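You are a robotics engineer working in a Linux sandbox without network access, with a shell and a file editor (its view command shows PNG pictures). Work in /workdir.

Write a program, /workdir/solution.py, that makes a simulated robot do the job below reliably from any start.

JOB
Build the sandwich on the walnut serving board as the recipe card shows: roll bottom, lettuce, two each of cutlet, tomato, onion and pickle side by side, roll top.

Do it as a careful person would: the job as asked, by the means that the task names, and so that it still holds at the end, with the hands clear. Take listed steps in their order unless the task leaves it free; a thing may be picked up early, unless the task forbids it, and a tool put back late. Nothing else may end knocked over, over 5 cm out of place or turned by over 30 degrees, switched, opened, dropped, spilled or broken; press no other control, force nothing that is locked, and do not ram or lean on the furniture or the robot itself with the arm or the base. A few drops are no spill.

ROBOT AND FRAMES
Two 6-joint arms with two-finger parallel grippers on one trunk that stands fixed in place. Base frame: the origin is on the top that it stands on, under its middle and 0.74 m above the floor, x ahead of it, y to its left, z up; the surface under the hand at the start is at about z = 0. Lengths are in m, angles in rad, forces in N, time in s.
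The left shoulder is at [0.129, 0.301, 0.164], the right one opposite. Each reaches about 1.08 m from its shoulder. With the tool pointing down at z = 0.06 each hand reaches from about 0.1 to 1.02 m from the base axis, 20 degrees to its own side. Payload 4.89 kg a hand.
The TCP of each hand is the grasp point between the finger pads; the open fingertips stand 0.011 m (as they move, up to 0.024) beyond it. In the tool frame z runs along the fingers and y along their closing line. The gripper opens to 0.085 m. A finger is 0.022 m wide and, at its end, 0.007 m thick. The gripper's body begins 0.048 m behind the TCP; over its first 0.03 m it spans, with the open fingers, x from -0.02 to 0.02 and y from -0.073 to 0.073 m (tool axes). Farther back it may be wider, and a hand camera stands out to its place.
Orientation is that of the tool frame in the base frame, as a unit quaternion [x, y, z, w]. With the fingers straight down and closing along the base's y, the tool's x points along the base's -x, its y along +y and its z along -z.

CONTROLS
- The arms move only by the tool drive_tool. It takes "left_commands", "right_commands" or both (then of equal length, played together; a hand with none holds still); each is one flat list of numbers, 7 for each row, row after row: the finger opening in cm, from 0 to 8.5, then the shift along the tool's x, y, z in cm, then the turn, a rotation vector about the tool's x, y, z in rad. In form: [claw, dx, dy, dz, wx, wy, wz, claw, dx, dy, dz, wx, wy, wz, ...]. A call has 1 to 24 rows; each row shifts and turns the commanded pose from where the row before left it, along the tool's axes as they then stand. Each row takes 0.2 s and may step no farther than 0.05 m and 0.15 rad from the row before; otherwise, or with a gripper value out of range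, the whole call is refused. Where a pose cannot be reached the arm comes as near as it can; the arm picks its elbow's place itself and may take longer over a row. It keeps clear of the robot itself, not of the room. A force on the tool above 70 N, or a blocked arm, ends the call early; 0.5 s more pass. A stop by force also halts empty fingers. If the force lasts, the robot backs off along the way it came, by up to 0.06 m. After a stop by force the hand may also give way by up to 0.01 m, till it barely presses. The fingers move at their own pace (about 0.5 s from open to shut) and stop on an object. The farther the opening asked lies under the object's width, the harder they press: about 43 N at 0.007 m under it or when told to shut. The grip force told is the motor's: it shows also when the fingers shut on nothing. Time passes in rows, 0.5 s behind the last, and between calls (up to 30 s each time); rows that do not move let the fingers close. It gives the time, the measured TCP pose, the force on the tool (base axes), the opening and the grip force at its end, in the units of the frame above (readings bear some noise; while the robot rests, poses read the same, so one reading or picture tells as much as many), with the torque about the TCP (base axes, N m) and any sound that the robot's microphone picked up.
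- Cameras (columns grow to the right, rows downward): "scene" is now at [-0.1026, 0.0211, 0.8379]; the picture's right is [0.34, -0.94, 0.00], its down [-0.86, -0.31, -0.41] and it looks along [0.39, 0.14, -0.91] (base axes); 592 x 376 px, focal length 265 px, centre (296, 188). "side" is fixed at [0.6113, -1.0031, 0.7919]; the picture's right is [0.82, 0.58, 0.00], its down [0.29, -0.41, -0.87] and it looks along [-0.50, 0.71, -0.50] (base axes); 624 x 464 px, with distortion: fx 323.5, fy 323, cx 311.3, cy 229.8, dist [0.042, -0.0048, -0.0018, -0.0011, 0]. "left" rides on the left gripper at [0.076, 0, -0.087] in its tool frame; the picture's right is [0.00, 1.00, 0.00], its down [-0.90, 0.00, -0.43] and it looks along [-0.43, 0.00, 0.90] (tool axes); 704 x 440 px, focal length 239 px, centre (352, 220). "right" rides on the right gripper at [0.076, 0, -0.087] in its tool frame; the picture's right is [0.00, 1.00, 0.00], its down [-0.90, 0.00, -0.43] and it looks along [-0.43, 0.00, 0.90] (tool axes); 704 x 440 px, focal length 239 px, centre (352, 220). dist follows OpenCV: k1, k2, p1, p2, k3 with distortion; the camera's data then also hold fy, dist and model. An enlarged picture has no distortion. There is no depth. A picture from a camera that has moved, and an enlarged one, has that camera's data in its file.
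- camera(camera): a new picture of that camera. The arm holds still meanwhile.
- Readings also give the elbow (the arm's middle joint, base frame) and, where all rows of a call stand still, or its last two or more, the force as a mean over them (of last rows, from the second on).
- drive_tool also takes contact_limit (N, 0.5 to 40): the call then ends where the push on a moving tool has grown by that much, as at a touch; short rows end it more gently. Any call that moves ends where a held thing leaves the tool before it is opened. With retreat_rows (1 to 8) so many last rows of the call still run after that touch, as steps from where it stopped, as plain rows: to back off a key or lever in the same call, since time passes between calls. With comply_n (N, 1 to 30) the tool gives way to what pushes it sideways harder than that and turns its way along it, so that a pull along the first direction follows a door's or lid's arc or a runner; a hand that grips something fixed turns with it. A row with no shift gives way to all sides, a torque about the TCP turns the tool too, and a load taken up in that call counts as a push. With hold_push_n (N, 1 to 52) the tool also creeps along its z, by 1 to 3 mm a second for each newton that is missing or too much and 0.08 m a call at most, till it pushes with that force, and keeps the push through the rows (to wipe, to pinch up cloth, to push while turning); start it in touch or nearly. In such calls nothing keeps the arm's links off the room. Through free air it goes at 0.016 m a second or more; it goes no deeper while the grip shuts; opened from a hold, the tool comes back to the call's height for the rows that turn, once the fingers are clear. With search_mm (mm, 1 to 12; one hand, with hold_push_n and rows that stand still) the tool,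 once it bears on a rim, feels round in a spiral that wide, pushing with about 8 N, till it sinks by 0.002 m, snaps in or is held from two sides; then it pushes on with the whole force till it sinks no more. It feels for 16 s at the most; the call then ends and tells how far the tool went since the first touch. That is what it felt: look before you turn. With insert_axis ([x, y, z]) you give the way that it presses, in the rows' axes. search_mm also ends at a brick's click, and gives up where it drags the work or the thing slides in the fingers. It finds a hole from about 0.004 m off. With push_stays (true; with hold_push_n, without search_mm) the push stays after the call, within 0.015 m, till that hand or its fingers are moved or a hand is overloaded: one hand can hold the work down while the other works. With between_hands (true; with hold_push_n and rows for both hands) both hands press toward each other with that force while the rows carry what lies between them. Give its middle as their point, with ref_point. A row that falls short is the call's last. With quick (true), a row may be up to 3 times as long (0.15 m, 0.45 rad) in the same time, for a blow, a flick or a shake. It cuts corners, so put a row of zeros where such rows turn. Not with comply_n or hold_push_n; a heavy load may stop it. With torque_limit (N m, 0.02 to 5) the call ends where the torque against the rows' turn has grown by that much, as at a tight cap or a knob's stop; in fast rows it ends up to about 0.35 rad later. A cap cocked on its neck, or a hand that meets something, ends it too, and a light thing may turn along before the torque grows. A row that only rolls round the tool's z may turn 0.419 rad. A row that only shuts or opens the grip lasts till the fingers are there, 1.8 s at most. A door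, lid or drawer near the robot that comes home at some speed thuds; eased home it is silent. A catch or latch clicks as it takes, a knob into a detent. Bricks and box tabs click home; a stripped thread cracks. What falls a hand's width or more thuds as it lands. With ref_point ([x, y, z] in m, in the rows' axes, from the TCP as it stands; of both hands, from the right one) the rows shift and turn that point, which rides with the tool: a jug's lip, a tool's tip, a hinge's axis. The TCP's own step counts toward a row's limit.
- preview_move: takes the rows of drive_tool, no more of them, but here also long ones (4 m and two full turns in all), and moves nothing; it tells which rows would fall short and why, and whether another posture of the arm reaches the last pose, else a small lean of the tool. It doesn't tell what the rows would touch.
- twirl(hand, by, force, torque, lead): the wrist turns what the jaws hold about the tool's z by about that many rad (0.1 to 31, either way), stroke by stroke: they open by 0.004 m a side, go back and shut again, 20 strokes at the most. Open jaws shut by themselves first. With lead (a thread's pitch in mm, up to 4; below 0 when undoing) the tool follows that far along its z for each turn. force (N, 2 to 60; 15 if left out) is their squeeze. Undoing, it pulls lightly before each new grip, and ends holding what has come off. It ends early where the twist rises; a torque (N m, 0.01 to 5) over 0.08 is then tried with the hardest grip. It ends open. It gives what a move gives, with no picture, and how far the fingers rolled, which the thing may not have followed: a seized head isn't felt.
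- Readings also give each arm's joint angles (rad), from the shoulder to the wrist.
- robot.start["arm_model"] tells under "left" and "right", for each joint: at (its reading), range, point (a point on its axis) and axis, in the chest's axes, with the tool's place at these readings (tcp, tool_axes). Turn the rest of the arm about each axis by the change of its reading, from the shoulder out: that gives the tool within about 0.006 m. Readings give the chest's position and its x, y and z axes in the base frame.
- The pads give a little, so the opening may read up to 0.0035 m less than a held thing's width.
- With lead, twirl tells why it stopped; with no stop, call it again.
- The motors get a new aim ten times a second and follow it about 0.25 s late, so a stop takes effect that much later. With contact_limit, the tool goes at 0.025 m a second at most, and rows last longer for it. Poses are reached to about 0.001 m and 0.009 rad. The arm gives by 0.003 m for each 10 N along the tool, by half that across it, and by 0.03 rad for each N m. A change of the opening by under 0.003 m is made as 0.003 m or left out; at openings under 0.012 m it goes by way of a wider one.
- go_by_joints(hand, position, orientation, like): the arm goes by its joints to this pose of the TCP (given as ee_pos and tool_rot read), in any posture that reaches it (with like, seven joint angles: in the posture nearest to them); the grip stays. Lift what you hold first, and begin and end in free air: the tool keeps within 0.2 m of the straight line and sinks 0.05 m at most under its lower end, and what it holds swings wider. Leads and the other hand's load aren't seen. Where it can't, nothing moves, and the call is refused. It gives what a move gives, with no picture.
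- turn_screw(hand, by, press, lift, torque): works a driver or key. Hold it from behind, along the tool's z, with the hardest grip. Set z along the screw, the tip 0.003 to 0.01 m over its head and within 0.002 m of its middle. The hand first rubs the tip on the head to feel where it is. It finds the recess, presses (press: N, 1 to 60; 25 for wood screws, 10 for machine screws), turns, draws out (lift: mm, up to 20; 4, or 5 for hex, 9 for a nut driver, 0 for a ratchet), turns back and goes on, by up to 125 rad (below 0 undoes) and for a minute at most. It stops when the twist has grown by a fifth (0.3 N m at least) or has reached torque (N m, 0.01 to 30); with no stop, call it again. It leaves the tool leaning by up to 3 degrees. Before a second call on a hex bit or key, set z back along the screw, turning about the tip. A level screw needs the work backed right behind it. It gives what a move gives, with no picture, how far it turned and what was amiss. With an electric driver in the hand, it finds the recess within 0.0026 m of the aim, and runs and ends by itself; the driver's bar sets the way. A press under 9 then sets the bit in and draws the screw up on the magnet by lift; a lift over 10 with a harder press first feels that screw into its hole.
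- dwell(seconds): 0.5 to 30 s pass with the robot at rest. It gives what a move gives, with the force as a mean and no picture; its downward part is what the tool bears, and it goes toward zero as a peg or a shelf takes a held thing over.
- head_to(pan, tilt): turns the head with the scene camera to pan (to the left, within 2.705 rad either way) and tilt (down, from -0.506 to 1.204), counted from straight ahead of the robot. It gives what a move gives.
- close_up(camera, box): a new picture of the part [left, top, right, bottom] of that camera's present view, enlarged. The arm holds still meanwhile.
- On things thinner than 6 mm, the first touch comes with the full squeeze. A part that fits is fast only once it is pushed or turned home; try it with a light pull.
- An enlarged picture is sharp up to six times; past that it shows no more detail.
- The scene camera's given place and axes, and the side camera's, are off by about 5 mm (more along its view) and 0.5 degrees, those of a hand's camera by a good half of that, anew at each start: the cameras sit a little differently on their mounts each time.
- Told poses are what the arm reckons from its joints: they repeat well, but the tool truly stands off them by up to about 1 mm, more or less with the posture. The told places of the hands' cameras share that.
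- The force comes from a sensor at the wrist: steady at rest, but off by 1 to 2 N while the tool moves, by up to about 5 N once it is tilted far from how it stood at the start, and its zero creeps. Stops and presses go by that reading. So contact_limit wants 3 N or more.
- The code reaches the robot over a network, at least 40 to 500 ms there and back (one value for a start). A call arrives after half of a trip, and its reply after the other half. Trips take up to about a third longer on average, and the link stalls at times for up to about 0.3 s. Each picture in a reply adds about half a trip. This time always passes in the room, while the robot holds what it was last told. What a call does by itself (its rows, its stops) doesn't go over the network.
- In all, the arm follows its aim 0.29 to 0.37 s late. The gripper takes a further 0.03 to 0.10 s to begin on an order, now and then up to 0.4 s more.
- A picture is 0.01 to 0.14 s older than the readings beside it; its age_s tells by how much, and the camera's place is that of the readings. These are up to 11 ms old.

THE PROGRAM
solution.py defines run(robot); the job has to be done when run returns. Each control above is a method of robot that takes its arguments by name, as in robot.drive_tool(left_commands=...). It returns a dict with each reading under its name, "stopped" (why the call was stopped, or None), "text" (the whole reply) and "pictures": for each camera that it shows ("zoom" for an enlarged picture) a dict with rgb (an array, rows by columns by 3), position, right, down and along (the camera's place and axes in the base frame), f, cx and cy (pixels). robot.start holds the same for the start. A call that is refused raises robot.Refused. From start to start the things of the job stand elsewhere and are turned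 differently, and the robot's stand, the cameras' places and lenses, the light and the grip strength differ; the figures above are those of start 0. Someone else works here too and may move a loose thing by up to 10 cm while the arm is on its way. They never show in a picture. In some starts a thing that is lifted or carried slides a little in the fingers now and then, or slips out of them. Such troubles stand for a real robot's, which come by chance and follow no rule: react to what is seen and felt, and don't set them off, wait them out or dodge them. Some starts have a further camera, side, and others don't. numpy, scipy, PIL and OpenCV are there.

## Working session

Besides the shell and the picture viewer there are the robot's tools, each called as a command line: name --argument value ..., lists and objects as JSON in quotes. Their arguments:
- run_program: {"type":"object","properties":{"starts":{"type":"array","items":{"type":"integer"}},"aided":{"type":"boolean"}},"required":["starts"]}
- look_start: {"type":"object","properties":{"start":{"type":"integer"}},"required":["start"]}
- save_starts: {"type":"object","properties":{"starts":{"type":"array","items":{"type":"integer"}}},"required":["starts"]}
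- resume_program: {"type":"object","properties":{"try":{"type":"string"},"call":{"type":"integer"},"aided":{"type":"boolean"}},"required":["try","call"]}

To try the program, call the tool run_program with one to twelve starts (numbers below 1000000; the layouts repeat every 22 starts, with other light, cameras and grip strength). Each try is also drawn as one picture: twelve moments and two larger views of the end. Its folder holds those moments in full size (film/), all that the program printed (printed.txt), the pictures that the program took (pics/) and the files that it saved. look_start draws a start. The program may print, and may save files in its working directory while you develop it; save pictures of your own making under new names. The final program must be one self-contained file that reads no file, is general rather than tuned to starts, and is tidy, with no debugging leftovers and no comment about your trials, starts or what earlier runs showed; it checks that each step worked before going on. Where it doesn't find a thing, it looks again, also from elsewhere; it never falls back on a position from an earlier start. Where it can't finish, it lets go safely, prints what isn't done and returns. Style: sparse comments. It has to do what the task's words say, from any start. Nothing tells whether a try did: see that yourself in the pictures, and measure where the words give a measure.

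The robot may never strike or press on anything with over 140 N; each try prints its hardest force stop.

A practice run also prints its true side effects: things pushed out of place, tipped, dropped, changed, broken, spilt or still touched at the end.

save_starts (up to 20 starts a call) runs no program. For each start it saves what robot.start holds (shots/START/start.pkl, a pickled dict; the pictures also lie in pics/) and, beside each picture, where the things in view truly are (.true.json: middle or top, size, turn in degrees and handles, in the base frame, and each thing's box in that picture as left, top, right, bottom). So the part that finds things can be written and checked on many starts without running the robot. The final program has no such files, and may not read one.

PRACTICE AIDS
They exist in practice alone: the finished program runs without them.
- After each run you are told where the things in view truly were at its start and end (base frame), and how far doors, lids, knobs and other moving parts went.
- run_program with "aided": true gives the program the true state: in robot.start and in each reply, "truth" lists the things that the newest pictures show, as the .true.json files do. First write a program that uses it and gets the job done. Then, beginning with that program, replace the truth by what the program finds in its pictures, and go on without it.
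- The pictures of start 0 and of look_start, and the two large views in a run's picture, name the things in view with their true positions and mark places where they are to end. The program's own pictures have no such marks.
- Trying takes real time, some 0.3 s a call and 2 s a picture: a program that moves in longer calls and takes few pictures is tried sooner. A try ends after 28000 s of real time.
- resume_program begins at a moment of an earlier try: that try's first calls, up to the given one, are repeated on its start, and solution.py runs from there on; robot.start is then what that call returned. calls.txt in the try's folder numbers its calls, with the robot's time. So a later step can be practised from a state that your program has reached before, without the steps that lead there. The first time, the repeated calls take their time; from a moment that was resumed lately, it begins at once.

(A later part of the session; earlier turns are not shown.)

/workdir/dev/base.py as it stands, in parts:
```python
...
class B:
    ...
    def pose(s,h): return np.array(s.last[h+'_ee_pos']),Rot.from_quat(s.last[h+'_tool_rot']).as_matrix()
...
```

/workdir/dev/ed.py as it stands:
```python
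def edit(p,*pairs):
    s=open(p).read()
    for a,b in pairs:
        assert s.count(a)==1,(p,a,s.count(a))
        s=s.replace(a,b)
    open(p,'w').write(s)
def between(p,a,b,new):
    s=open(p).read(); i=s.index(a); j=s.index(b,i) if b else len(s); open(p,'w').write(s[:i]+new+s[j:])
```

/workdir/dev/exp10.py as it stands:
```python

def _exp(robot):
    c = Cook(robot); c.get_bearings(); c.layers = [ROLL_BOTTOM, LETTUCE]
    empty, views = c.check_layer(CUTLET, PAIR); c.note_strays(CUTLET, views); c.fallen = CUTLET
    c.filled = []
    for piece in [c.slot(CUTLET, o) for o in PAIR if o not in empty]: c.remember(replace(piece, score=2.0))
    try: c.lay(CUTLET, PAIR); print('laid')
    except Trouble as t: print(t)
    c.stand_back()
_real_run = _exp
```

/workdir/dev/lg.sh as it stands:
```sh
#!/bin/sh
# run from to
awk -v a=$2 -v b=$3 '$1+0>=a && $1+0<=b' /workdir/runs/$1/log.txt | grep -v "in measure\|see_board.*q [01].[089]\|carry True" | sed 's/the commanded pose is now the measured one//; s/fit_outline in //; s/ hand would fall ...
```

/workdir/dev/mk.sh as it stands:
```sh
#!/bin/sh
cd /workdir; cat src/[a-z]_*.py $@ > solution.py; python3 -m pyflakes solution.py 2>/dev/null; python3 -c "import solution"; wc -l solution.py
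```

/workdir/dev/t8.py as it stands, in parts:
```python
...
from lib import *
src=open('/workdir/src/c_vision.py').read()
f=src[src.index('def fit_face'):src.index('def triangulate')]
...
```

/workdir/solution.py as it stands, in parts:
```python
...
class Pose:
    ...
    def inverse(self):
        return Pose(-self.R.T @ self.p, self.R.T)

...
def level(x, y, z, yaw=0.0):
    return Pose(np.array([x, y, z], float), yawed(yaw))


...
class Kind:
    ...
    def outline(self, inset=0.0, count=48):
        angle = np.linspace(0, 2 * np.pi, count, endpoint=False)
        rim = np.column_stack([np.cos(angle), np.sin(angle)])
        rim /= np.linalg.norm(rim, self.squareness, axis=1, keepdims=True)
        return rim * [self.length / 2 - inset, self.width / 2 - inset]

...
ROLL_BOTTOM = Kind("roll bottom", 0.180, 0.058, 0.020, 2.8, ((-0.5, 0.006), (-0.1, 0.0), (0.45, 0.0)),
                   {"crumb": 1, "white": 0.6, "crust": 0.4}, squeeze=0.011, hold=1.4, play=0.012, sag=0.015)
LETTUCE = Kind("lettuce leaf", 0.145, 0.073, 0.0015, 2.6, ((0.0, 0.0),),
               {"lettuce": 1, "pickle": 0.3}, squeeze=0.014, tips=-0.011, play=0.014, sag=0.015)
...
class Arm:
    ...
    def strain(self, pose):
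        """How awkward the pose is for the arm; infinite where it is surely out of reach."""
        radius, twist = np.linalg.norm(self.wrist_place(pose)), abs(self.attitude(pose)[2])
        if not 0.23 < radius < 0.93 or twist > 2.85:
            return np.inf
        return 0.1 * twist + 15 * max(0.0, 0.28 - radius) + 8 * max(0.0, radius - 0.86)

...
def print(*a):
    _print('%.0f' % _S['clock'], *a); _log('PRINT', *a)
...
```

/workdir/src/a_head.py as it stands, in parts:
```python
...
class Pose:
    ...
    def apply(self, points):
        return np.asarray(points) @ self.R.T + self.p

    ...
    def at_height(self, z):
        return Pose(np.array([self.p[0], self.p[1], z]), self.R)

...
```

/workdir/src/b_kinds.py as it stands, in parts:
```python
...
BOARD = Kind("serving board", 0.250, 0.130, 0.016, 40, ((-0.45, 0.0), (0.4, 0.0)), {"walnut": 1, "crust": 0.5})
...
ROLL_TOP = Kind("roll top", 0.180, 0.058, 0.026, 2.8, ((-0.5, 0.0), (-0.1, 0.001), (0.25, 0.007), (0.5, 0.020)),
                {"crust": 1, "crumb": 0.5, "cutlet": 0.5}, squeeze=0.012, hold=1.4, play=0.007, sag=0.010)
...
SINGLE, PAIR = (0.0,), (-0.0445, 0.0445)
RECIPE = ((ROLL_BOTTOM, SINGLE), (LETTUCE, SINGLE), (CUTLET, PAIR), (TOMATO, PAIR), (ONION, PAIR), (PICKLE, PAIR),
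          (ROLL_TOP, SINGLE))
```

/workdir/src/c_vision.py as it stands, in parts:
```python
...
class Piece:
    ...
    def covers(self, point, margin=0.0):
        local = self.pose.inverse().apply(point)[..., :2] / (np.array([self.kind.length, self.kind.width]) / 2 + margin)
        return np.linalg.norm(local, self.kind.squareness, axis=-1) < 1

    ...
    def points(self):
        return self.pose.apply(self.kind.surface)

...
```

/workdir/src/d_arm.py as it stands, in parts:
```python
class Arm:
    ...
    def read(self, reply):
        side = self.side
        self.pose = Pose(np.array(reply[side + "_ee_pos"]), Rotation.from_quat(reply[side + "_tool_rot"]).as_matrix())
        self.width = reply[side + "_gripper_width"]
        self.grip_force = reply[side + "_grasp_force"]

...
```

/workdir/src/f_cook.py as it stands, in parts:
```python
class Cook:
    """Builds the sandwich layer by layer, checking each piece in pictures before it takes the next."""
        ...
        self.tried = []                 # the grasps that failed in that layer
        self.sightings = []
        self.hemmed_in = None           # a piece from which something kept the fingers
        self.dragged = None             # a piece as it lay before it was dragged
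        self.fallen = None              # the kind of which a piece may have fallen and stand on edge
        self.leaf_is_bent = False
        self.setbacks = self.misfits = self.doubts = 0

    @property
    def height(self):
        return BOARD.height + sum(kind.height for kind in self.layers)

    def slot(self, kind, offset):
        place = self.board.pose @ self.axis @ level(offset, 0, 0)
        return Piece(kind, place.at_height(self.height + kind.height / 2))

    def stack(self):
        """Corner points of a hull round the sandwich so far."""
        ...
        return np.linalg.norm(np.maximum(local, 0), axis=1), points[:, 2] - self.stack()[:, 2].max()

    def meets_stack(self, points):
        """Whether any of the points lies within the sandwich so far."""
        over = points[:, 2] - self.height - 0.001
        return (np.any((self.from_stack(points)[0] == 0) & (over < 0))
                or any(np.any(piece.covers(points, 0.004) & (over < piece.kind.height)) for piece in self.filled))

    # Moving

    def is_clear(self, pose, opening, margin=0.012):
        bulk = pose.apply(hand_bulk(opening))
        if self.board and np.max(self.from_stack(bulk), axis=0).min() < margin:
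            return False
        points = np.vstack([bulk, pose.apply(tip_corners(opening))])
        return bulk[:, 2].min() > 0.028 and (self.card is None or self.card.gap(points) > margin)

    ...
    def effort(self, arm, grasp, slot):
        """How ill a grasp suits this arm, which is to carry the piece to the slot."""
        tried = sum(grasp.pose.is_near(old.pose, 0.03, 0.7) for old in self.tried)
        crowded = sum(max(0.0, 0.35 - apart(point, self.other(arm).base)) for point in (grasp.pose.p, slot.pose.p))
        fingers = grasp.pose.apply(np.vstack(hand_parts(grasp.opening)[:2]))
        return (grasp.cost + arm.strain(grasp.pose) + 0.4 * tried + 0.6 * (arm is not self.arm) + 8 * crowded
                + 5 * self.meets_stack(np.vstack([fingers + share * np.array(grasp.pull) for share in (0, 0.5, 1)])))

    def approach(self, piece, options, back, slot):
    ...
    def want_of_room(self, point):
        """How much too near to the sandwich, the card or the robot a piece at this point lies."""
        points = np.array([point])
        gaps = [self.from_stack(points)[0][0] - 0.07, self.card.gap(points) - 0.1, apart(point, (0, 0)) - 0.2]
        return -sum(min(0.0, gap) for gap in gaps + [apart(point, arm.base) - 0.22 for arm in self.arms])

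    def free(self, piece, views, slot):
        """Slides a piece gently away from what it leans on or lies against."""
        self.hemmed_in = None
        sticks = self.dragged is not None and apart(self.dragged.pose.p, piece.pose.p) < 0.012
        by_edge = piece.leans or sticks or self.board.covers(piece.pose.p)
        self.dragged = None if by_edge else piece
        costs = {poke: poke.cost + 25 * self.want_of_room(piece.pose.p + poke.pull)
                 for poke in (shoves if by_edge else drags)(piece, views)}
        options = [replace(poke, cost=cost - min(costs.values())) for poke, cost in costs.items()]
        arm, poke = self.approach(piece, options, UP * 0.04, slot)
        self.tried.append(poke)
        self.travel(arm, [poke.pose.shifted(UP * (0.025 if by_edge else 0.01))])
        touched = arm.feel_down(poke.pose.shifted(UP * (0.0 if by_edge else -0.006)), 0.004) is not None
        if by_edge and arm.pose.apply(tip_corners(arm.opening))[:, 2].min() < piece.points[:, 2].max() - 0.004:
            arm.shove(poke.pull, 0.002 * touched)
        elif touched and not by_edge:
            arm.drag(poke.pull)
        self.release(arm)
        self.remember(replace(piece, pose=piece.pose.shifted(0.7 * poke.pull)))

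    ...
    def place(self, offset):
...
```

```bash
cd /workdir; cat > /tmp/e.py <<'EOF'
exec(open('dev/ed.py').read())
between('src/f_cook.py','    def meets_stack(self, points):','    # Moving','''    def meets_stack(self, points):
        """Whether any of the points lies within or under a piece of the sandwich."""
        pieces = [self.slot(kind, offset) for kind, offsets in RECIPE[:len(self.layers)] for offset in offsets]
        return any(np.any(piece.covers(points, 0.002) & (points[:, 2] < piece.pose.p[2] + piece.kind.height / 2))
                   for piece in pieces + self.filled)

''')
edit('src/f_cook.py',
('''        return Piece(kind, place.at_height(self.height + kind.height / 2))
''','''        return Piece(kind, place.at_height(FLOORS[kind] + kind.height / 2))
'''),
('''        costs = {poke: poke.cost + 25 * self.want_of_room(piece.pose.p + poke.pull)
''','''        core = piece.pose.apply(piece.kind.surface * 0.7)
        costs = {poke: poke.cost + 25 * self.want_of_room(piece.pose.p + poke.pull) + 12 * self.meets_stack(core + poke.pull)
'''))
edit('src/b_kinds.py',
('''          (ROLL_TOP, SINGLE))
''','''          (ROLL_TOP, SINGLE))
FLOORS = {kind: BOARD.height + sum(below.height for below, _ in RECIPE[:i]) for i, (kind, _) in enumerate(RECIPE)}
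'''))
EOF
python3 /tmp/e.py; dev/mk.sh dev/harness.py dev/exp10.py; rm -f log.txt
```

```text
1513 solution.py
```

resume_program --try "036_start18" --call 163 --aided true

```text
start 18: the program ran to its end; ended at 768 s after 394 calls; force stops 0; side effects: none; picture: runs/041_start18/film.png
truly, at the start (base frame, m): roll bottom middle [0.287, 0.348, 0.01], turned 25.0 degrees; lettuce leaf middle [0.449, -0.333, 0.019], its own corners [[0.433, -0.27, 0.017], [0.411, -0.383, 0.018], [0.465, -0.394, 0.018], [0.488, -0.281, 0.017]], 100% lying open; fried cutlet middle [0.215, 0.074, 0.021], turned 5.0 degrees; fried cutlet middle [0.407, 0.124, 0.016], turned -92.0 degrees; tomato slice middle [0.07, -0.181, 0.005], turned -108.0 degrees; tomato slice middle [0.224, -0.06, 0.005], turned 111.0 degrees; red onion slice middle [0.435, -0.473, 0.005], turned -54.0 degrees; red onion slice middle [0.345, -0.306, 0.011], turned 82.0 degrees; pickle chip middle [0.211, -0.552, 0.005], turned -142.0 degrees; pickle chip middle [0.247, -0.16, 0.005], turned 119.0 degrees; roll top middle [0.304, 0.21, 0.013], turned 175.0 degrees; walnut serving board middle [0.367, -0.111, 0.008], turned -97.0 degrees; recipe card middle [0.64, -0.058, 0.133], turned -93.0 degrees; white prep mat middle [0.29, -0.375, 0.003], turned -90.0 degrees; small draining rack middle [0.29, 0.087, 0.007], turned -85.0 degrees
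truly, at the end (base frame, m): roll bottom middle [0.359, -0.111, 0.026], turned -98.0 degrees; lettuce leaf middle [0.353, -0.11, 0.037], its own corners [[0.339, -0.046, 0.038], [0.314, -0.159, 0.037], [0.367, -0.171, 0.037], [0.394, -0.059, 0.037]], 100% lying open; fried cutlet middle [0.372, -0.066, 0.045], turned -7.0 degrees; fried cutlet middle [0.361, -0.154, 0.045], turned -5.0 degrees; tomato slice middle [0.07, -0.181, 0.005], turned -108.0 degrees; tomato slice middle [0.224, -0.06, 0.005], turned 111.0 degrees; red onion slice middle [0.435, -0.473, 0.005], turned -54.0 degrees; red onion slice middle [0.345, -0.306, 0.011], turned 82.0 degrees; pickle chip middle [0.211, -0.552, 0.005], turned -142.0 degrees; pickle chip middle [0.247, -0.16, 0.005], turned 119.0 degrees; roll top middle [0.304, 0.21, 0.013], turned 175.0 degrees; walnut serving board middle [0.367, -0.111, 0.008], turned -97.0 degrees
314 Trying again: a finger met something beside the cutlet.
654 Trying again: neither arm reaches the cutlet.
761 laid
```

```bash
cd /workdir; dev/lg.sh 041_start18 290 900 150 | grep -v "check_layer\|set_opening\|let_go\|push:\|find call\|spot_near\|STOP\|  pick \[\|free call" | head -80
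```

```text
 291.4    measure in inspect [14, 12] cutlet [372. -67.  46.] yaw 81 tilt 0.0 q 1.00 | err [-0.3  2.5  0.6] dyaw -1.0 true tilt 0
 298.0    measure in inspect [18, 16] cutlet [ 417. -144.   24.] yaw 75 tilt 0.0 q 0.80 | err [-0.3  1.4  0. ] dyaw -3.4 true tilt 0
 298.0 pick call 39   
 304.6    approach left open 0.071 cost 3.81 tool tilt 0 twist -1.03 at [ 0.4167 -0.1436  0.039 ]
 308.8    feel_down touch 14.8 off [ 0.2 -0.4 14.8]
 312.9    feel_down touch 17.2 off [ 0.6  0.  17.2]
 314.4 PRINT Trying again: a finger met something beside the cutlet.
 327.3    measure in inspect [25, 23] cutlet [ 420. -144.   24.] yaw 79 tilt 0.0 q 0.44 | err [3.5 1.1 0. ] dyaw 0.5 true tilt 0
 335.1    approach left open 0.014 cost 0.00 tool tilt 0 twist -1.21 at [ 0.3909 -0.1951  0.0454]
 344.7    feel_down touch None off [0.1 0.2 0.3]
 366.8    measure in inspect [30, 28] cutlet [ 441. -105.   20.] yaw 81 tilt 37.9 q 0.99 | err [-0.4  1.1  0.5] dyaw -1.1 true tilt 38
 371.5    approach left open 0.014 cost 0.01 tool tilt 0 twist 0.07 at [ 0.4027 -0.075   0.0489]
 374.3    feel_down touch 28.4 off [ 0.8 -0.9 28.4]
 385.8    measure in inspect [38, 36] cutlet [ 441. -105.   21.] yaw 81 tilt 37.5 q 1.00 | err [-0.3  1.2  0.6] dyaw -1.3 true tilt 38
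 395.2    approach left open 0.014 cost 0.00 tool tilt 0 twist -2.51 at [ 0.4003 -0.099   0.0518]
 402.3    feel_down touch 10.2 off [ 0.1  0.3 10.2]
 418.2    measure in inspect [44, 46] cutlet [ 441. -105.   20.] yaw 81 tilt 37.6 q 1.00 | err [-0.3  1.   0.1] dyaw -1.1 true tilt 38
 423.5    approach left open 0.014 cost 0.12 tool tilt 0 twist 1.18 at [ 0.3955 -0.1229  0.0491]
 430.1    feel_down touch 12.5 off [ 0.2 -0.5 12.5]
 442.2    measure in inspect [54, 52] cutlet [ 441. -105.   20.] yaw 81 tilt 37.8 q 0.99 | err [-0.2  1.   0.1] dyaw -1.3 true tilt 38
 446.8    approach left open 0.014 cost 0.01 tool tilt 0 twist 0.08 at [ 0.4028 -0.0753  0.0484]
 452.7    feel_down touch 13.3 off [ 0.5 -0.1 13.3]
 464.2    measure in inspect [60, 62] cutlet [ 441. -105.   20.] yaw 81 tilt 37.3 q 1.00 | err [-0.5  1.   0.4] dyaw -1.1 true tilt 38
 473.7    approach left open 0.014 cost 0.00 tool tilt 0 twist -2.52 at [ 0.4002 -0.0989  0.0516]
 481.1    feel_down touch 9.9 off [-0.3 -0.3  9.9]
 497.1    measure in inspect [70, 68] cutlet [ 441. -105.   21.] yaw 81 tilt 37.6 q 1.00 | err [-0.5  1.   0.8] dyaw -1.3 true tilt 38
 502.0    approach left open 0.014 cost 0.09 tool tilt 0 twist 1.19 at [ 0.3947 -0.1234  0.05  ]
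 508.8    feel_down touch 11.9 off [ 0.2 -0.6 11.8]
 520.9    measure in inspect [78, 76] cutlet [ 441. -105.   20.] yaw 81 tilt 37.5 q 1.00 | err [-0.3  1.1  0.1] dyaw -1.2 true tilt 38
 525.8    approach left open 0.014 cost 0.02 tool tilt 0 twist 0.07 at [ 0.4028 -0.075   0.0484]
 531.4    feel_down touch 13.3 off [ 0.3  0.  13.3]
 543.1    measure in inspect [84, 86] cutlet [ 441. -105.   20.] yaw 81 tilt 37.5 q 0.99 | err [-0.3  1.1  0.2] dyaw -1.1 true tilt 38
 548.4    approach left open 0.014 cost 0.10 tool tilt 0 twist 1.18 at [ 0.3955 -0.1227  0.0491]
 554.9    feel_down touch 12.7 off [ 0.7 -0.  12.7]
 566.9    measure in inspect [92, 94] cutlet [ 441. -105.   20.] yaw 81 tilt 37.6 q 0.99 | err [-0.3  1.1 -0.5] dyaw -1.3 true tilt 38
 576.4    approach left open 0.014 cost 0.00 tool tilt 0 twist -2.51 at [ 0.4004 -0.0991  0.0507]
 583.4    feel_down touch 10.6 off [ 0.2 -0.2 10.6]
 599.6    measure in inspect [102, 100] cutlet [ 440. -105.   21.] yaw 81 tilt 37.4 q 0.99 | err [-0.5  1.   0.6] dyaw -1.3 true tilt 38
 604.6    approach left open 0.014 cost 0.02 tool tilt 0 twist 0.08 at [ 0.4025 -0.0752  0.0488]
 610.2    feel_down touch 13.0 off [-0.3 -0.2 13. ]
 621.9    measure in inspect [108, 110] cutlet [ 441. -105.   20.] yaw 81 tilt 37.1 q 0.99 | err [-0.3  1.  -0. ] dyaw -1.1 true tilt 38
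 629.1    approach left open 0.014 cost 0.73 tool tilt 0 twist -1.41 at [ 0.405  -0.1504  0.0422]
 638.6    feel_down touch None off [0.  0.6 0.1]
 654.4    measure in inspect [112, 114] cutlet [465. -85.   8.] yaw 83 tilt 0.0 q 1.00 | err [-1.   1.6  0. ] dyaw -2.5 true tilt 0
 654.4 pick call 311   
 654.4 PRINT Trying again: neither arm reaches the cutlet.
 669.0    measure in inspect [120, 118] cutlet [358. -66.  46.] yaw 71 tilt 0.0 q 1.00 | err [0.3 2.  0.6] dyaw -1.3 true tilt 0
 669.0 pick call 324   
 673.2    approach left open 0.071 cost 0.00 tool tilt 0 twist -1.12 at [ 0.3583 -0.066   0.0607]
 679.1    feel_down touch None off [ 0.1  0.1 -0.3]
 681.3    holds_with 1.0 False last 0.7
 684.7    holds_with 1.0 True last 1.8
 686.2 place call 335 
 687.8    holds_with 0.25 True last 1.8
 687.8    check_load [122] cutlet [371. -65.  65.] yaw 84 tilt 1.1 q 1.00 | err [0.1 1.7 0.3] dyaw -0.4 true tilt 0
 692.4    feel_down touch None off [ 0.8 -0.   0.5]
 704.7    measure in inspect [128, 126] cutlet [466. -85.   8.] yaw 83 tilt 0.0 q 0.99 | err [-0.4  1.7  0. ] dyaw -2.4 true tilt 0
 710.5    approach left open 0.014 cost 0.00 tool tilt 0 twist 0.16 at [ 0.4656 -0.0853  0.0406]
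 715.8    feel_down touch 5.6 off [-0.4  0.7  5.6]
 727.4    measure in inspect [130, 132] cutlet [484. -54.   8.] yaw 82 tilt 0.0 q 1.00 | err [-0.2  1.2  0. ] dyaw -2.5 true tilt 0
 727.4 pick call 368   
 732.0    approach left open 0.071 cost 2.39 tool tilt 0 twist -1.07 at [ 0.4838 -0.0538  0.023 ]
 737.5    feel_down touch 3.1 off [-0.  -0.2  3.1]
 742.1    feel_down touch 1.4 off [ 0.2 -0.5  1.3]
 744.5    holds_with 1.0 True last 2.2
 746.3 place call 379 
 749.5    holds_with 0.25 True last 1.5
 749.5    check_load [134] cutlet [ 360. -154.   65.] yaw 82 tilt 3.4 q 0.99 | err [-1.   1.1  0.4] dyaw -2.5 true tilt 0
 754.3    feel_down touch None off [ 0.  -0.1 -0.1]
 760.8 PRINT laid
 760.8 stand_back call 391
 768.4 real 815 cpu 71 calls 394
```

```bash
cd /workdir; cat > /tmp/e.py <<'EOF'
exec(open('dev/ed.py').read())
between('src/f_cook.py','    def meets_stack(self, points):','    # Moving','''    def depth_in_stack(self, points):
        """How far the points reach into or under the pieces of the sandwich."""
        pieces = [self.slot(kind, offset) for kind, offsets in RECIPE[:len(self.layers)] for offset in offsets]
        return max((piece.depth(points[points[:, 2] < piece.pose.p[2] + piece.kind.height / 2]).max(initial=0.0)
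                    for piece in pieces + self.filled), default=0.0)

''')
edit('src/f_cook.py',
('''        return (grasp.cost + arm.strain(grasp.pose) + 0.4 * tried + 0.6 * (arm is not self.arm) + 8 * crowded
                + 5 * self.meets_stack(np.vstack([fingers + share * np.array(grasp.pull) for share in (0, 0.5, 1)])))
''','''        depth = self.depth_in_stack(np.vstack([fingers + share * np.array(grasp.pull) for share in (0, 0.5, 1)]))
        return grasp.cost + arm.strain(grasp.pose) + 0.4 * tried + 0.6 * (arm is not self.arm) + 8 * crowded + 250 * depth
'''),
('''        costs = {poke: poke.cost + 25 * self.want_of_room(piece.pose.p + poke.pull) + 12 * self.meets_stack(core + poke.pull)
''','''        costs = {poke: poke.cost + 25 * self.want_of_room(piece.pose.p + poke.pull) + 800 * self.depth_in_stack(core + poke.pull)
'''))
edit('src/c_vision.py',
('''    @property
    def points(self):''','''    def depth(self, points):
        """How far the points lie within its outline."""
        half = np.array([self.kind.length, self.kind.width]) / 2
        return half[1] * (1 - np.linalg.norm(self.pose.inverse().apply(points)[:, :2] / half, self.kind.squareness, axis=1))

    @property
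    def points(self):'''))
EOF
python3 /tmp/e.py; dev/mk.sh; rm -f log.txt
python3 - <<'EOF'
import sys; sys.path.insert(0,'/workdir')
from solution import *
c=Cook.__new__(Cook); c.board=Piece(BOARD,level(0.367,-0.111,0.008,np.radians(83))); c.axis=level(0,0,0); c.layers=[]; c.filled=[]
pts=np.array([[0.37,-0.11,0.02],[0.5,0,0.2]])
print(c.depth_in_stack(pts)); c.layers=[ROLL_BOTTOM,LETTUCE]; print(c.depth_in_stack(pts), c.depth_in_stack(pts+[0,0,1]))
EOF
```

```text
1416 solution.py
0.0
0.033617721436835314 0.0
```

run_program --starts '[122,125,130,134]'

```text
start 122: the program ran to its end; ended at 1063 s after 580 calls; force stops 0; side effects: none; picture: runs/042_start122/film.png
truly, at the start (base frame, m): roll bottom middle [0.271, 0.46, 0.01], turned 24.0 degrees; lettuce leaf middle [0.475, -0.206, 0.019], its own corners [[0.476, -0.141, 0.017], [0.425, -0.245, 0.018], [0.474, -0.269, 0.018], [0.526, -0.166, 0.017]], 100% lying open; fried cutlet middle [0.213, 0.201, 0.019], turned -38.0 degrees; fried cutlet middle [0.463, 0.156, 0.008], turned 12.0 degrees; tomato slice middle [0.231, -0.185, 0.011], turned 138.0 degrees; tomato slice middle [0.061, -0.246, 0.005], turned -50.0 degrees; red onion slice middle [0.212, -0.025, 0.005], turned 138.0 degrees; red onion slice middle [0.467, -0.368, 0.005], turned 164.0 degrees; pickle chip middle [0.368, -0.231, 0.011], turned 103.0 degrees; pickle chip middle [0.307, -0.231, 0.011], turned 154.0 degrees; roll top middle [0.268, 0.344, 0.013], turned 4.0 degrees; walnut serving board middle [0.35, 0.05, 0.008], turned -90.0 degrees; recipe card middle [0.64, 0.159, 0.133], turned -85.0 degrees; small draining rack middle [0.304, 0.242, 0.007], turned -95.0 degrees; upturned relish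 dish middle [0.475, -0.206, 0.01], turned -116.0 degrees; white prep mat middle [0.313, -0.229, 0.003], turned -92.0 degrees
truly, at the end (base frame, m): roll bottom middle [0.375, 0.04, 0.026], turned -107.0 degrees; lettuce leaf middle [0.341, 0.075, 0.025], its own corners [[0.331, 0.138, 0.017], [0.304, 0.025, 0.017], [0.342, 0.016, 0.044], [0.379, 0.125, 0.036]], 93% lying open; fried cutlet middle [0.268, 0.102, 0.017], turned 3.0 degrees; fried cutlet middle [0.328, 0.102, 0.025], turned -17.0 degrees; tomato slice middle [0.231, -0.185, 0.011], turned 138.0 degrees; tomato slice middle [0.061, -0.246, 0.005], turned -50.0 degrees; red onion slice middle [0.212, -0.025, 0.005], turned 138.0 degrees; red onion slice middle [0.467, -0.368, 0.005], turned 164.0 degrees; pickle chip middle [0.368, -0.231, 0.011], turned 103.0 degrees; pickle chip middle [0.307, -0.231, 0.011], turned 154.0 degrees; roll top middle [0.268, 0.344, 0.013], turned 4.0 degrees; walnut serving board middle [0.35, 0.05, 0.008], turned -90.0 degrees
Trying again: the cutlet slipped from the fingers.
Trying again: a finger met something beside the cutlet.
Trying again: a finger met something beside the cutlet.
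Trying again: a finger met something beside the cutlet.
Trying again: a finger met something beside the cutlet.
Trying again: a finger met something beside the cutlet.
Stopped: the serving board wasn't found.
Not done: cutlet, tomato slice, onion slice, pickle chip, roll top.

start 125: the program ran to its end; ended at 558 s after 406 calls; force stops 0; side effects: none; picture: runs/042_start125/film.png
truly, at the start (base frame, m): roll bottom middle [0.415, 0.493, 0.01], turned 164.0 degrees; lettuce leaf middle [0.481, -0.177, 0.019], its own corners [[0.447, -0.121, 0.017], [0.458, -0.237, 0.018], [0.513, -0.232, 0.018], [0.504, -0.116, 0.017]], 100% lying open; fried cutlet middle [0.255, 0.232, 0.021], turned 82.0 degrees; fried cutlet middle [0.485, 0.178, 0.008], turned 179.0 degrees; tomato slice middle [0.248, -0.153, 0.011], turned -90.0 degrees; tomato slice middle [0.336, 0.113, 0.005], turned -77.0 degrees; red onion slice middle [0.148, 0.036, 0.005], turned 23.0 degrees; red onion slice middle [0.338, -0.175, 0.011], turned -173.0 degrees; pickle chip middle [0.121, -0.277, 0.005], turned 179.0 degrees; pickle chip middle [0.52, -0.346, 0.005], turned 147.0 degrees; roll top middle [0.259, 0.387, 0.013], turned 1.0 degrees; walnut serving board middle [0.356, -0.019, 0.008], turned 6.0 degrees; upturned relish dish middle [0.481, -0.178, 0.01], turned -85.0 degrees; recipe card middle [0.644, 0.093, 0.133], turned -85.0 degrees; white prep mat middle [0.29, -0.225, 0.003], turned -90.0 degrees; small draining rack middle [0.285, 0.263, 0.007], turned -97.0 degrees
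truly, at the end (base frame, m): roll bottom middle [0.358, -0.018, 0.026], turned -173.0 degrees; lettuce leaf middle [0.361, -0.016, 0.037], its own corners [[0.415, 0.021, 0.038], [0.301, 0.003, 0.037], [0.309, -0.051, 0.037], [0.424, -0.035, 0.037]], 100% lying open; fried cutlet middle [0.316, -0.024, 0.045], turned 98.0 degrees; fried cutlet middle [0.402, -0.013, 0.045], turned -80.0 degrees; tomato slice middle [0.402, -0.012, 0.058], turned -104.0 degrees; tomato slice middle [0.314, -0.022, 0.058], turned -46.0 degrees; red onion slice middle [0.313, -0.025, 0.067], turned -15.0 degrees; red onion slice middle [0.403, -0.014, 0.067], turned 128.0 degrees; pickle chip middle [0.311, -0.025, 0.076], turned 138.0 degrees; pickle chip middle [0.405, -0.014, 0.076], turned 176.0 degrees; roll top middle [0.359, -0.02, 0.091]; walnut serving board middle [0.356, -0.019, 0.008], turned 6.0 degrees
Trying again: the pickle chip slipped from the fingers.
The sandwich is built.

start 130: the program ran to its end; ended at 594 s after 433 calls; force stops 0; side effects: none; picture: runs/042_start130/film.png
truly, at the start (base frame, m): roll bottom middle [0.479, 0.448, 0.01], turned 172.0 degrees; lettuce leaf middle [0.501, -0.287, 0.019], its own corners [[0.454, -0.242, 0.017], [0.495, -0.35, 0.018], [0.546, -0.331, 0.018], [0.507, -0.222, 0.017]], 100% lying open; fried cutlet middle [0.206, 0.145, 0.017], turned -102.0 degrees; fried cutlet middle [0.409, 0.182, 0.02], turned -80.0 degrees; tomato slice middle [0.245, -0.283, 0.011], turned 57.0 degrees; tomato slice middle [0.465, -0.005, 0.005], turned 175.0 degrees; red onion slice middle [0.198, -0.035, 0.005], turned -173.0 degrees; red onion slice middle [0.368, -0.465, 0.005], turned 64.0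 degrees; pickle chip middle [0.089, -0.233, 0.005], turned -47.0 degrees; pickle chip middle [0.216, -0.386, 0.011], turned 135.0 degrees; roll top middle [0.302, 0.315, 0.013], turned -4.0 degrees; walnut serving board middle [0.35, 0.0, 0.008], turned -90.0 degrees; upturned relish dish middle [0.501, -0.288, 0.01], turned -70.0 degrees; recipe card middle [0.627, 0.031, 0.133], turned -96.0 degrees; white prep mat middle [0.29, -0.275, 0.003], turned -90.0 degrees; small draining rack middle [0.301, 0.207, 0.007], turned -83.0 degrees
truly, at the end (base frame, m): roll bottom middle [0.35, 0.0, 0.026], turned 89.0 degrees; lettuce leaf middle [0.349, -0.002, 0.037], its own corners [[0.321, 0.057, 0.038], [0.322, -0.059, 0.037], [0.377, -0.059, 0.038], [0.378, 0.057, 0.037]], 100% lying open; fried cutlet middle [0.349, 0.046, 0.045], turned 179.0 degrees; fried cutlet middle [0.348, -0.042, 0.045], turned -179.0 degrees; tomato slice middle [0.35, 0.045, 0.058], turned 100.0 degrees; tomato slice middle [0.349, -0.043, 0.058], turned 129.0 degrees; red onion slice middle [0.349, 0.045, 0.067], turned -129.0 degrees; red onion slice middle [0.348, -0.045, 0.067], turned -169.0 degrees; pickle chip middle [0.347, -0.045, 0.076], turned -47.0 degrees; pickle chip middle [0.349, 0.046, 0.076], turned -180.0 degrees; roll top middle [0.348, 0.0, 0.091]; walnut serving board middle [0.35, 0.0, 0.008], turned -90.0 degrees
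Trying again: a finger met something beside the cutlet.
Trying again: the onion slice slipped from the fingers.
The sandwich is built.

start 134: the program ran to its end; ended at 510 s after 347 calls; force stops 0; side effects: none; picture: runs/042_start134/film.png
truly, at the start (base frame, m): roll bottom middle [0.238, 0.543, 0.01], turned 16.0 degrees; lettuce leaf middle [0.461, -0.117, 0.019], its own corners [[0.42, -0.066, 0.017], [0.447, -0.179, 0.018], [0.501, -0.166, 0.018], [0.475, -0.053, 0.017]], 100% lying open; fried cutlet middle [0.166, 0.268, 0.015], turned 61.0 degrees; fried cutlet middle [0.341, 0.328, 0.021], turned -107.0 degrees; tomato slice middle [0.419, 0.03, 0.005], turned -109.0 degrees; tomato slice middle [0.126, 0.013, 0.005], turned 89.0 degrees; red onion slice middle [0.443, -0.308, 0.005], turned -176.0 degrees; red onion slice middle [0.315, -0.077, 0.011], turned 101.0 degrees; pickle chip middle [0.319, -0.365, 0.005], turned 53.0 degrees; pickle chip middle [0.064, -0.211, 0.005], turned 74.0 degrees; roll top middle [0.307, 0.422, 0.013], turned -4.0 degrees; walnut serving board middle [0.3, 0.1, 0.008], turned -90.0 degrees; recipe card middle [0.61, 0.187, 0.133], turned -88.0 degrees; small draining rack middle [0.297, 0.306, 0.007], turned -92.0 degrees
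truly, at the end (base frame, m): roll bottom middle [0.3, 0.1, 0.026], turned -91.0 degrees; lettuce leaf middle [0.299, 0.1, 0.037], its own corners [[0.269, 0.158, 0.038], [0.273, 0.042, 0.037], [0.328, 0.043, 0.038], [0.325, 0.159, 0.037]], 100% lying open; fried cutlet middle [0.299, 0.145, 0.045], turned 0.0 degrees; fried cutlet middle [0.299, 0.056, 0.045], turned -179.0 degrees; roll top middle [0.299, 0.101, 0.091]; walnut serving board middle [0.3, 0.1, 0.008], turned -90.0 degrees; basil pizza slice middle [0.21, -1.015, 0.01], turned 4.0 degrees; pepperoni pizza slice middle [0.06, -1.015, 0.01], turned -4.0 degrees
The sandwich is built.
```

View /workdir/runs/042_start122/film.png

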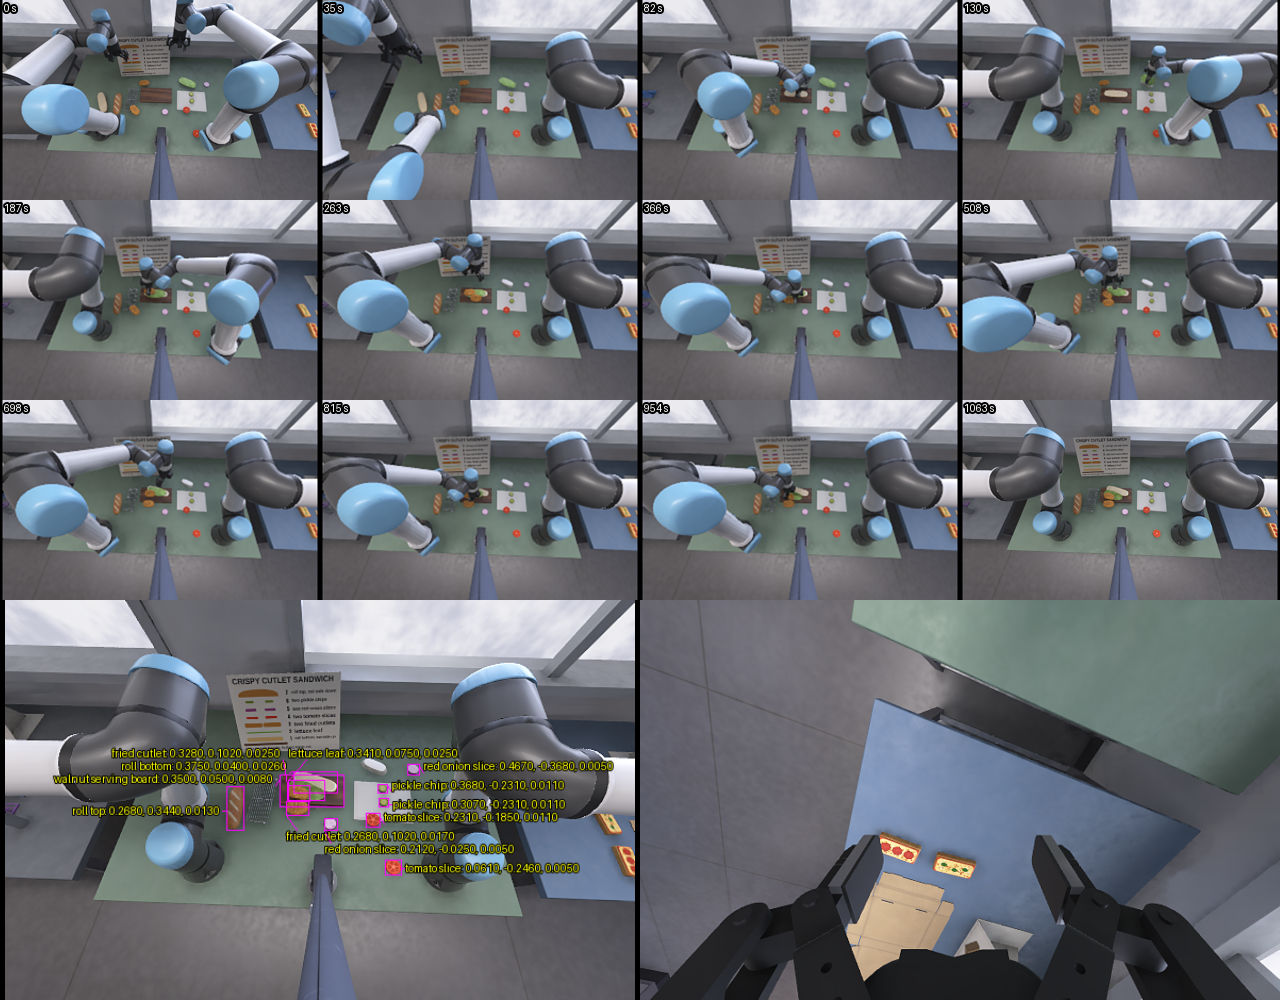

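```bash
cd /workdir; ls runs/042_start122; ls runs/042_start122/pics/*.png | wc -l; ls runs/042_start122/pics/*.png | sed 's/.*\///' | sort -n | tr '\n' ' ' | cut -c1-2500; echo; cat dev/mont.py
```

```text
calls.txt
film
film.png
pics
printed.txt
solution.py
165
000_left.png 000_right.png 000_scene.png 000_side.png 010_right.png 017_left.png 021_left.png 024_left.png 028_left.png 030_left.png 034_left.png 043_left.png 052_left.png 054_left.png 062_right.png 063_zoom.png 065_right.png 066_zoom.png 070_right.png 079_right.png 088_right.png 090_right.png 094_right.png 095_zoom.png 097_right.png 098_zoom.png 102_right.png 116_right.png 124_right.png 126_right.png 133_left.png 134_zoom.png 137_left.png 138_zoom.png 141_left.png 154_left.png 162_left.png 165_left.png 168_left.png 169_zoom.png 171_left.png 172_zoom.png 187_left.png 188_zoom.png 190_left.png 191_zoom.png 195_left.png 207_left.png 209_left.png 212_left.png 213_zoom.png 215_left.png 216_zoom.png 231_left.png 232_zoom.png 234_left.png 235_zoom.png 238_left.png 246_left.png 254_left.png 256_left.png 259_left.png 260_zoom.png 262_left.png 263_zoom.png 266_left.png 278_left.png 280_left.png 283_left.png 287_left.png 289_left.png 292_left.png 294_left.png 297_left.png 298_zoom.png 300_left.png 301_zoom.png 315_left.png 317_zoom.png 319_left.png 320_zoom.png 334_left.png 335_zoom.png 337_left.png 338_zoom.png 341_left.png 353_left.png 355_left.png 358_left.png 360_left.png 363_left.png 365_left.png 369_left.png 370_zoom.png 372_left.png 373_zoom.png 387_left.png 388_zoom.png 390_left.png 391_zoom.png 395_left.png 403_left.png 407_left.png 415_left.png 417_left.png 420_left.png 422_left.png 425_left.png 427_left.png 431_left.png 432_zoom.png 434_left.png 435_zoom.png 449_left.png 450_zoom.png 452_left.png 453_zoom.png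 456_left.png 467_left.png 469_left.png 473_left.png 476_left.png 478_left.png 481_left.png 483_left.png 486_left.png 487_zoom.png 489_left.png 490_zoom.png 504_left.png 505_zoom.png 507_left.png 508_zoom.png 511_left.png 522_left.png 525_left.png 532_left.png 534_left.png 537_left.png 539_left.png 542_left.png 544_left.png 547_left.png 548_zoom.png 550_left.png 551_zoom.png 565_left.png 566_zoom.png 568_left.png 569_zoom.png 572_left.png 584_left.png 586_left.png 589_left.png 594_right.png 599_left.png 605_right.png 610_left.png 615_right.png 618_right.png 619_zoom.png 621_right.png 622_zoom.png 628_left.png 633_right.png 

import sys,cv2,numpy as np
def mont(files,cols,out,scale=1.0,labels=None):
    ims=[cv2.imread(f) if isinstance(f,str) else f for f in files]
    ims=[cv2.resize(i,None,fx=scale,fy=scale,interpolation=cv2.INTER_AREA if scale<1 else cv2.INTER_CUBIC) for i in ims]
    h=max(i.shape[0] for i in ims);w=max(i.shape[1] for i in ims)
    rows=(len(ims)+cols-1)//cols
    M=np.zeros((rows*h,cols*w,3),np.uint8)
    for k,i in enumerate(ims):
        r,c=divmod(k,cols)
        M[r*h:r*h+i.shape[0],c*w:c*w+i.shape[1]]=i
        if labels: cv2.putText(M,str(labels[k]),(c*w+4,r*h+16),0,0.55,(0,255,255),1)
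    cv2.imwrite(out,M)
if __name__=='__main__':
    fs=sys.argv[4:]
    mont(fs,int(sys.argv[2]),sys.argv[1],float(sys.argv[3]),[f.split('/')[-1] for f in fs])
```

```bash
cd /workdir/runs/042_start122/pics; python3 /workdir/dev/mont.py /workdir/dev/m1.png 3 0.66 124_right.png 141_left.png 154_left.png 162_left.png 169_zoom.png 188_zoom.png 195_left.png 207_left.png 232_zoom.png 238_left.png 246_left.png 254_left.png; python3 /workdir/dev/mont.py /workdir/dev/m2.png 3 0.66 260_zoom.png 266_left.png 278_left.png 298_zoom.png 317_zoom.png 335_zoom.png 353_left.png 388_zoom.png 403_left.png 415_left.png 450_zoom.png 505_zoom.png; sed -n 140,162p ../calls.txt | tr '\n' ';'
```

```text
140 271.3 s drive_tool;141 271.8 s camera;142 272.5 s close_up;143 275.7 s preview_move;144 277.6 s drive_tool;145 279.4 s drive_tool;146 283.9 s drive_tool;147 288.1 s drive_tool;148 289.8 s drive_tool;149 293.9 s drive_tool;150 295.6 s drive_tool;151 297.2 s drive_tool;152 299.3 s drive_tool;153 299.8 s preview_move;154 301.7 s drive_tool;155 302.1 s camera;156 302.8 s close_up;157 305.1 s drive_tool;158 305.6 s camera;159 306.3 s close_up;160 308.6 s preview_move;161 312.3 s drive_tool;162 312.7 s camera;
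```

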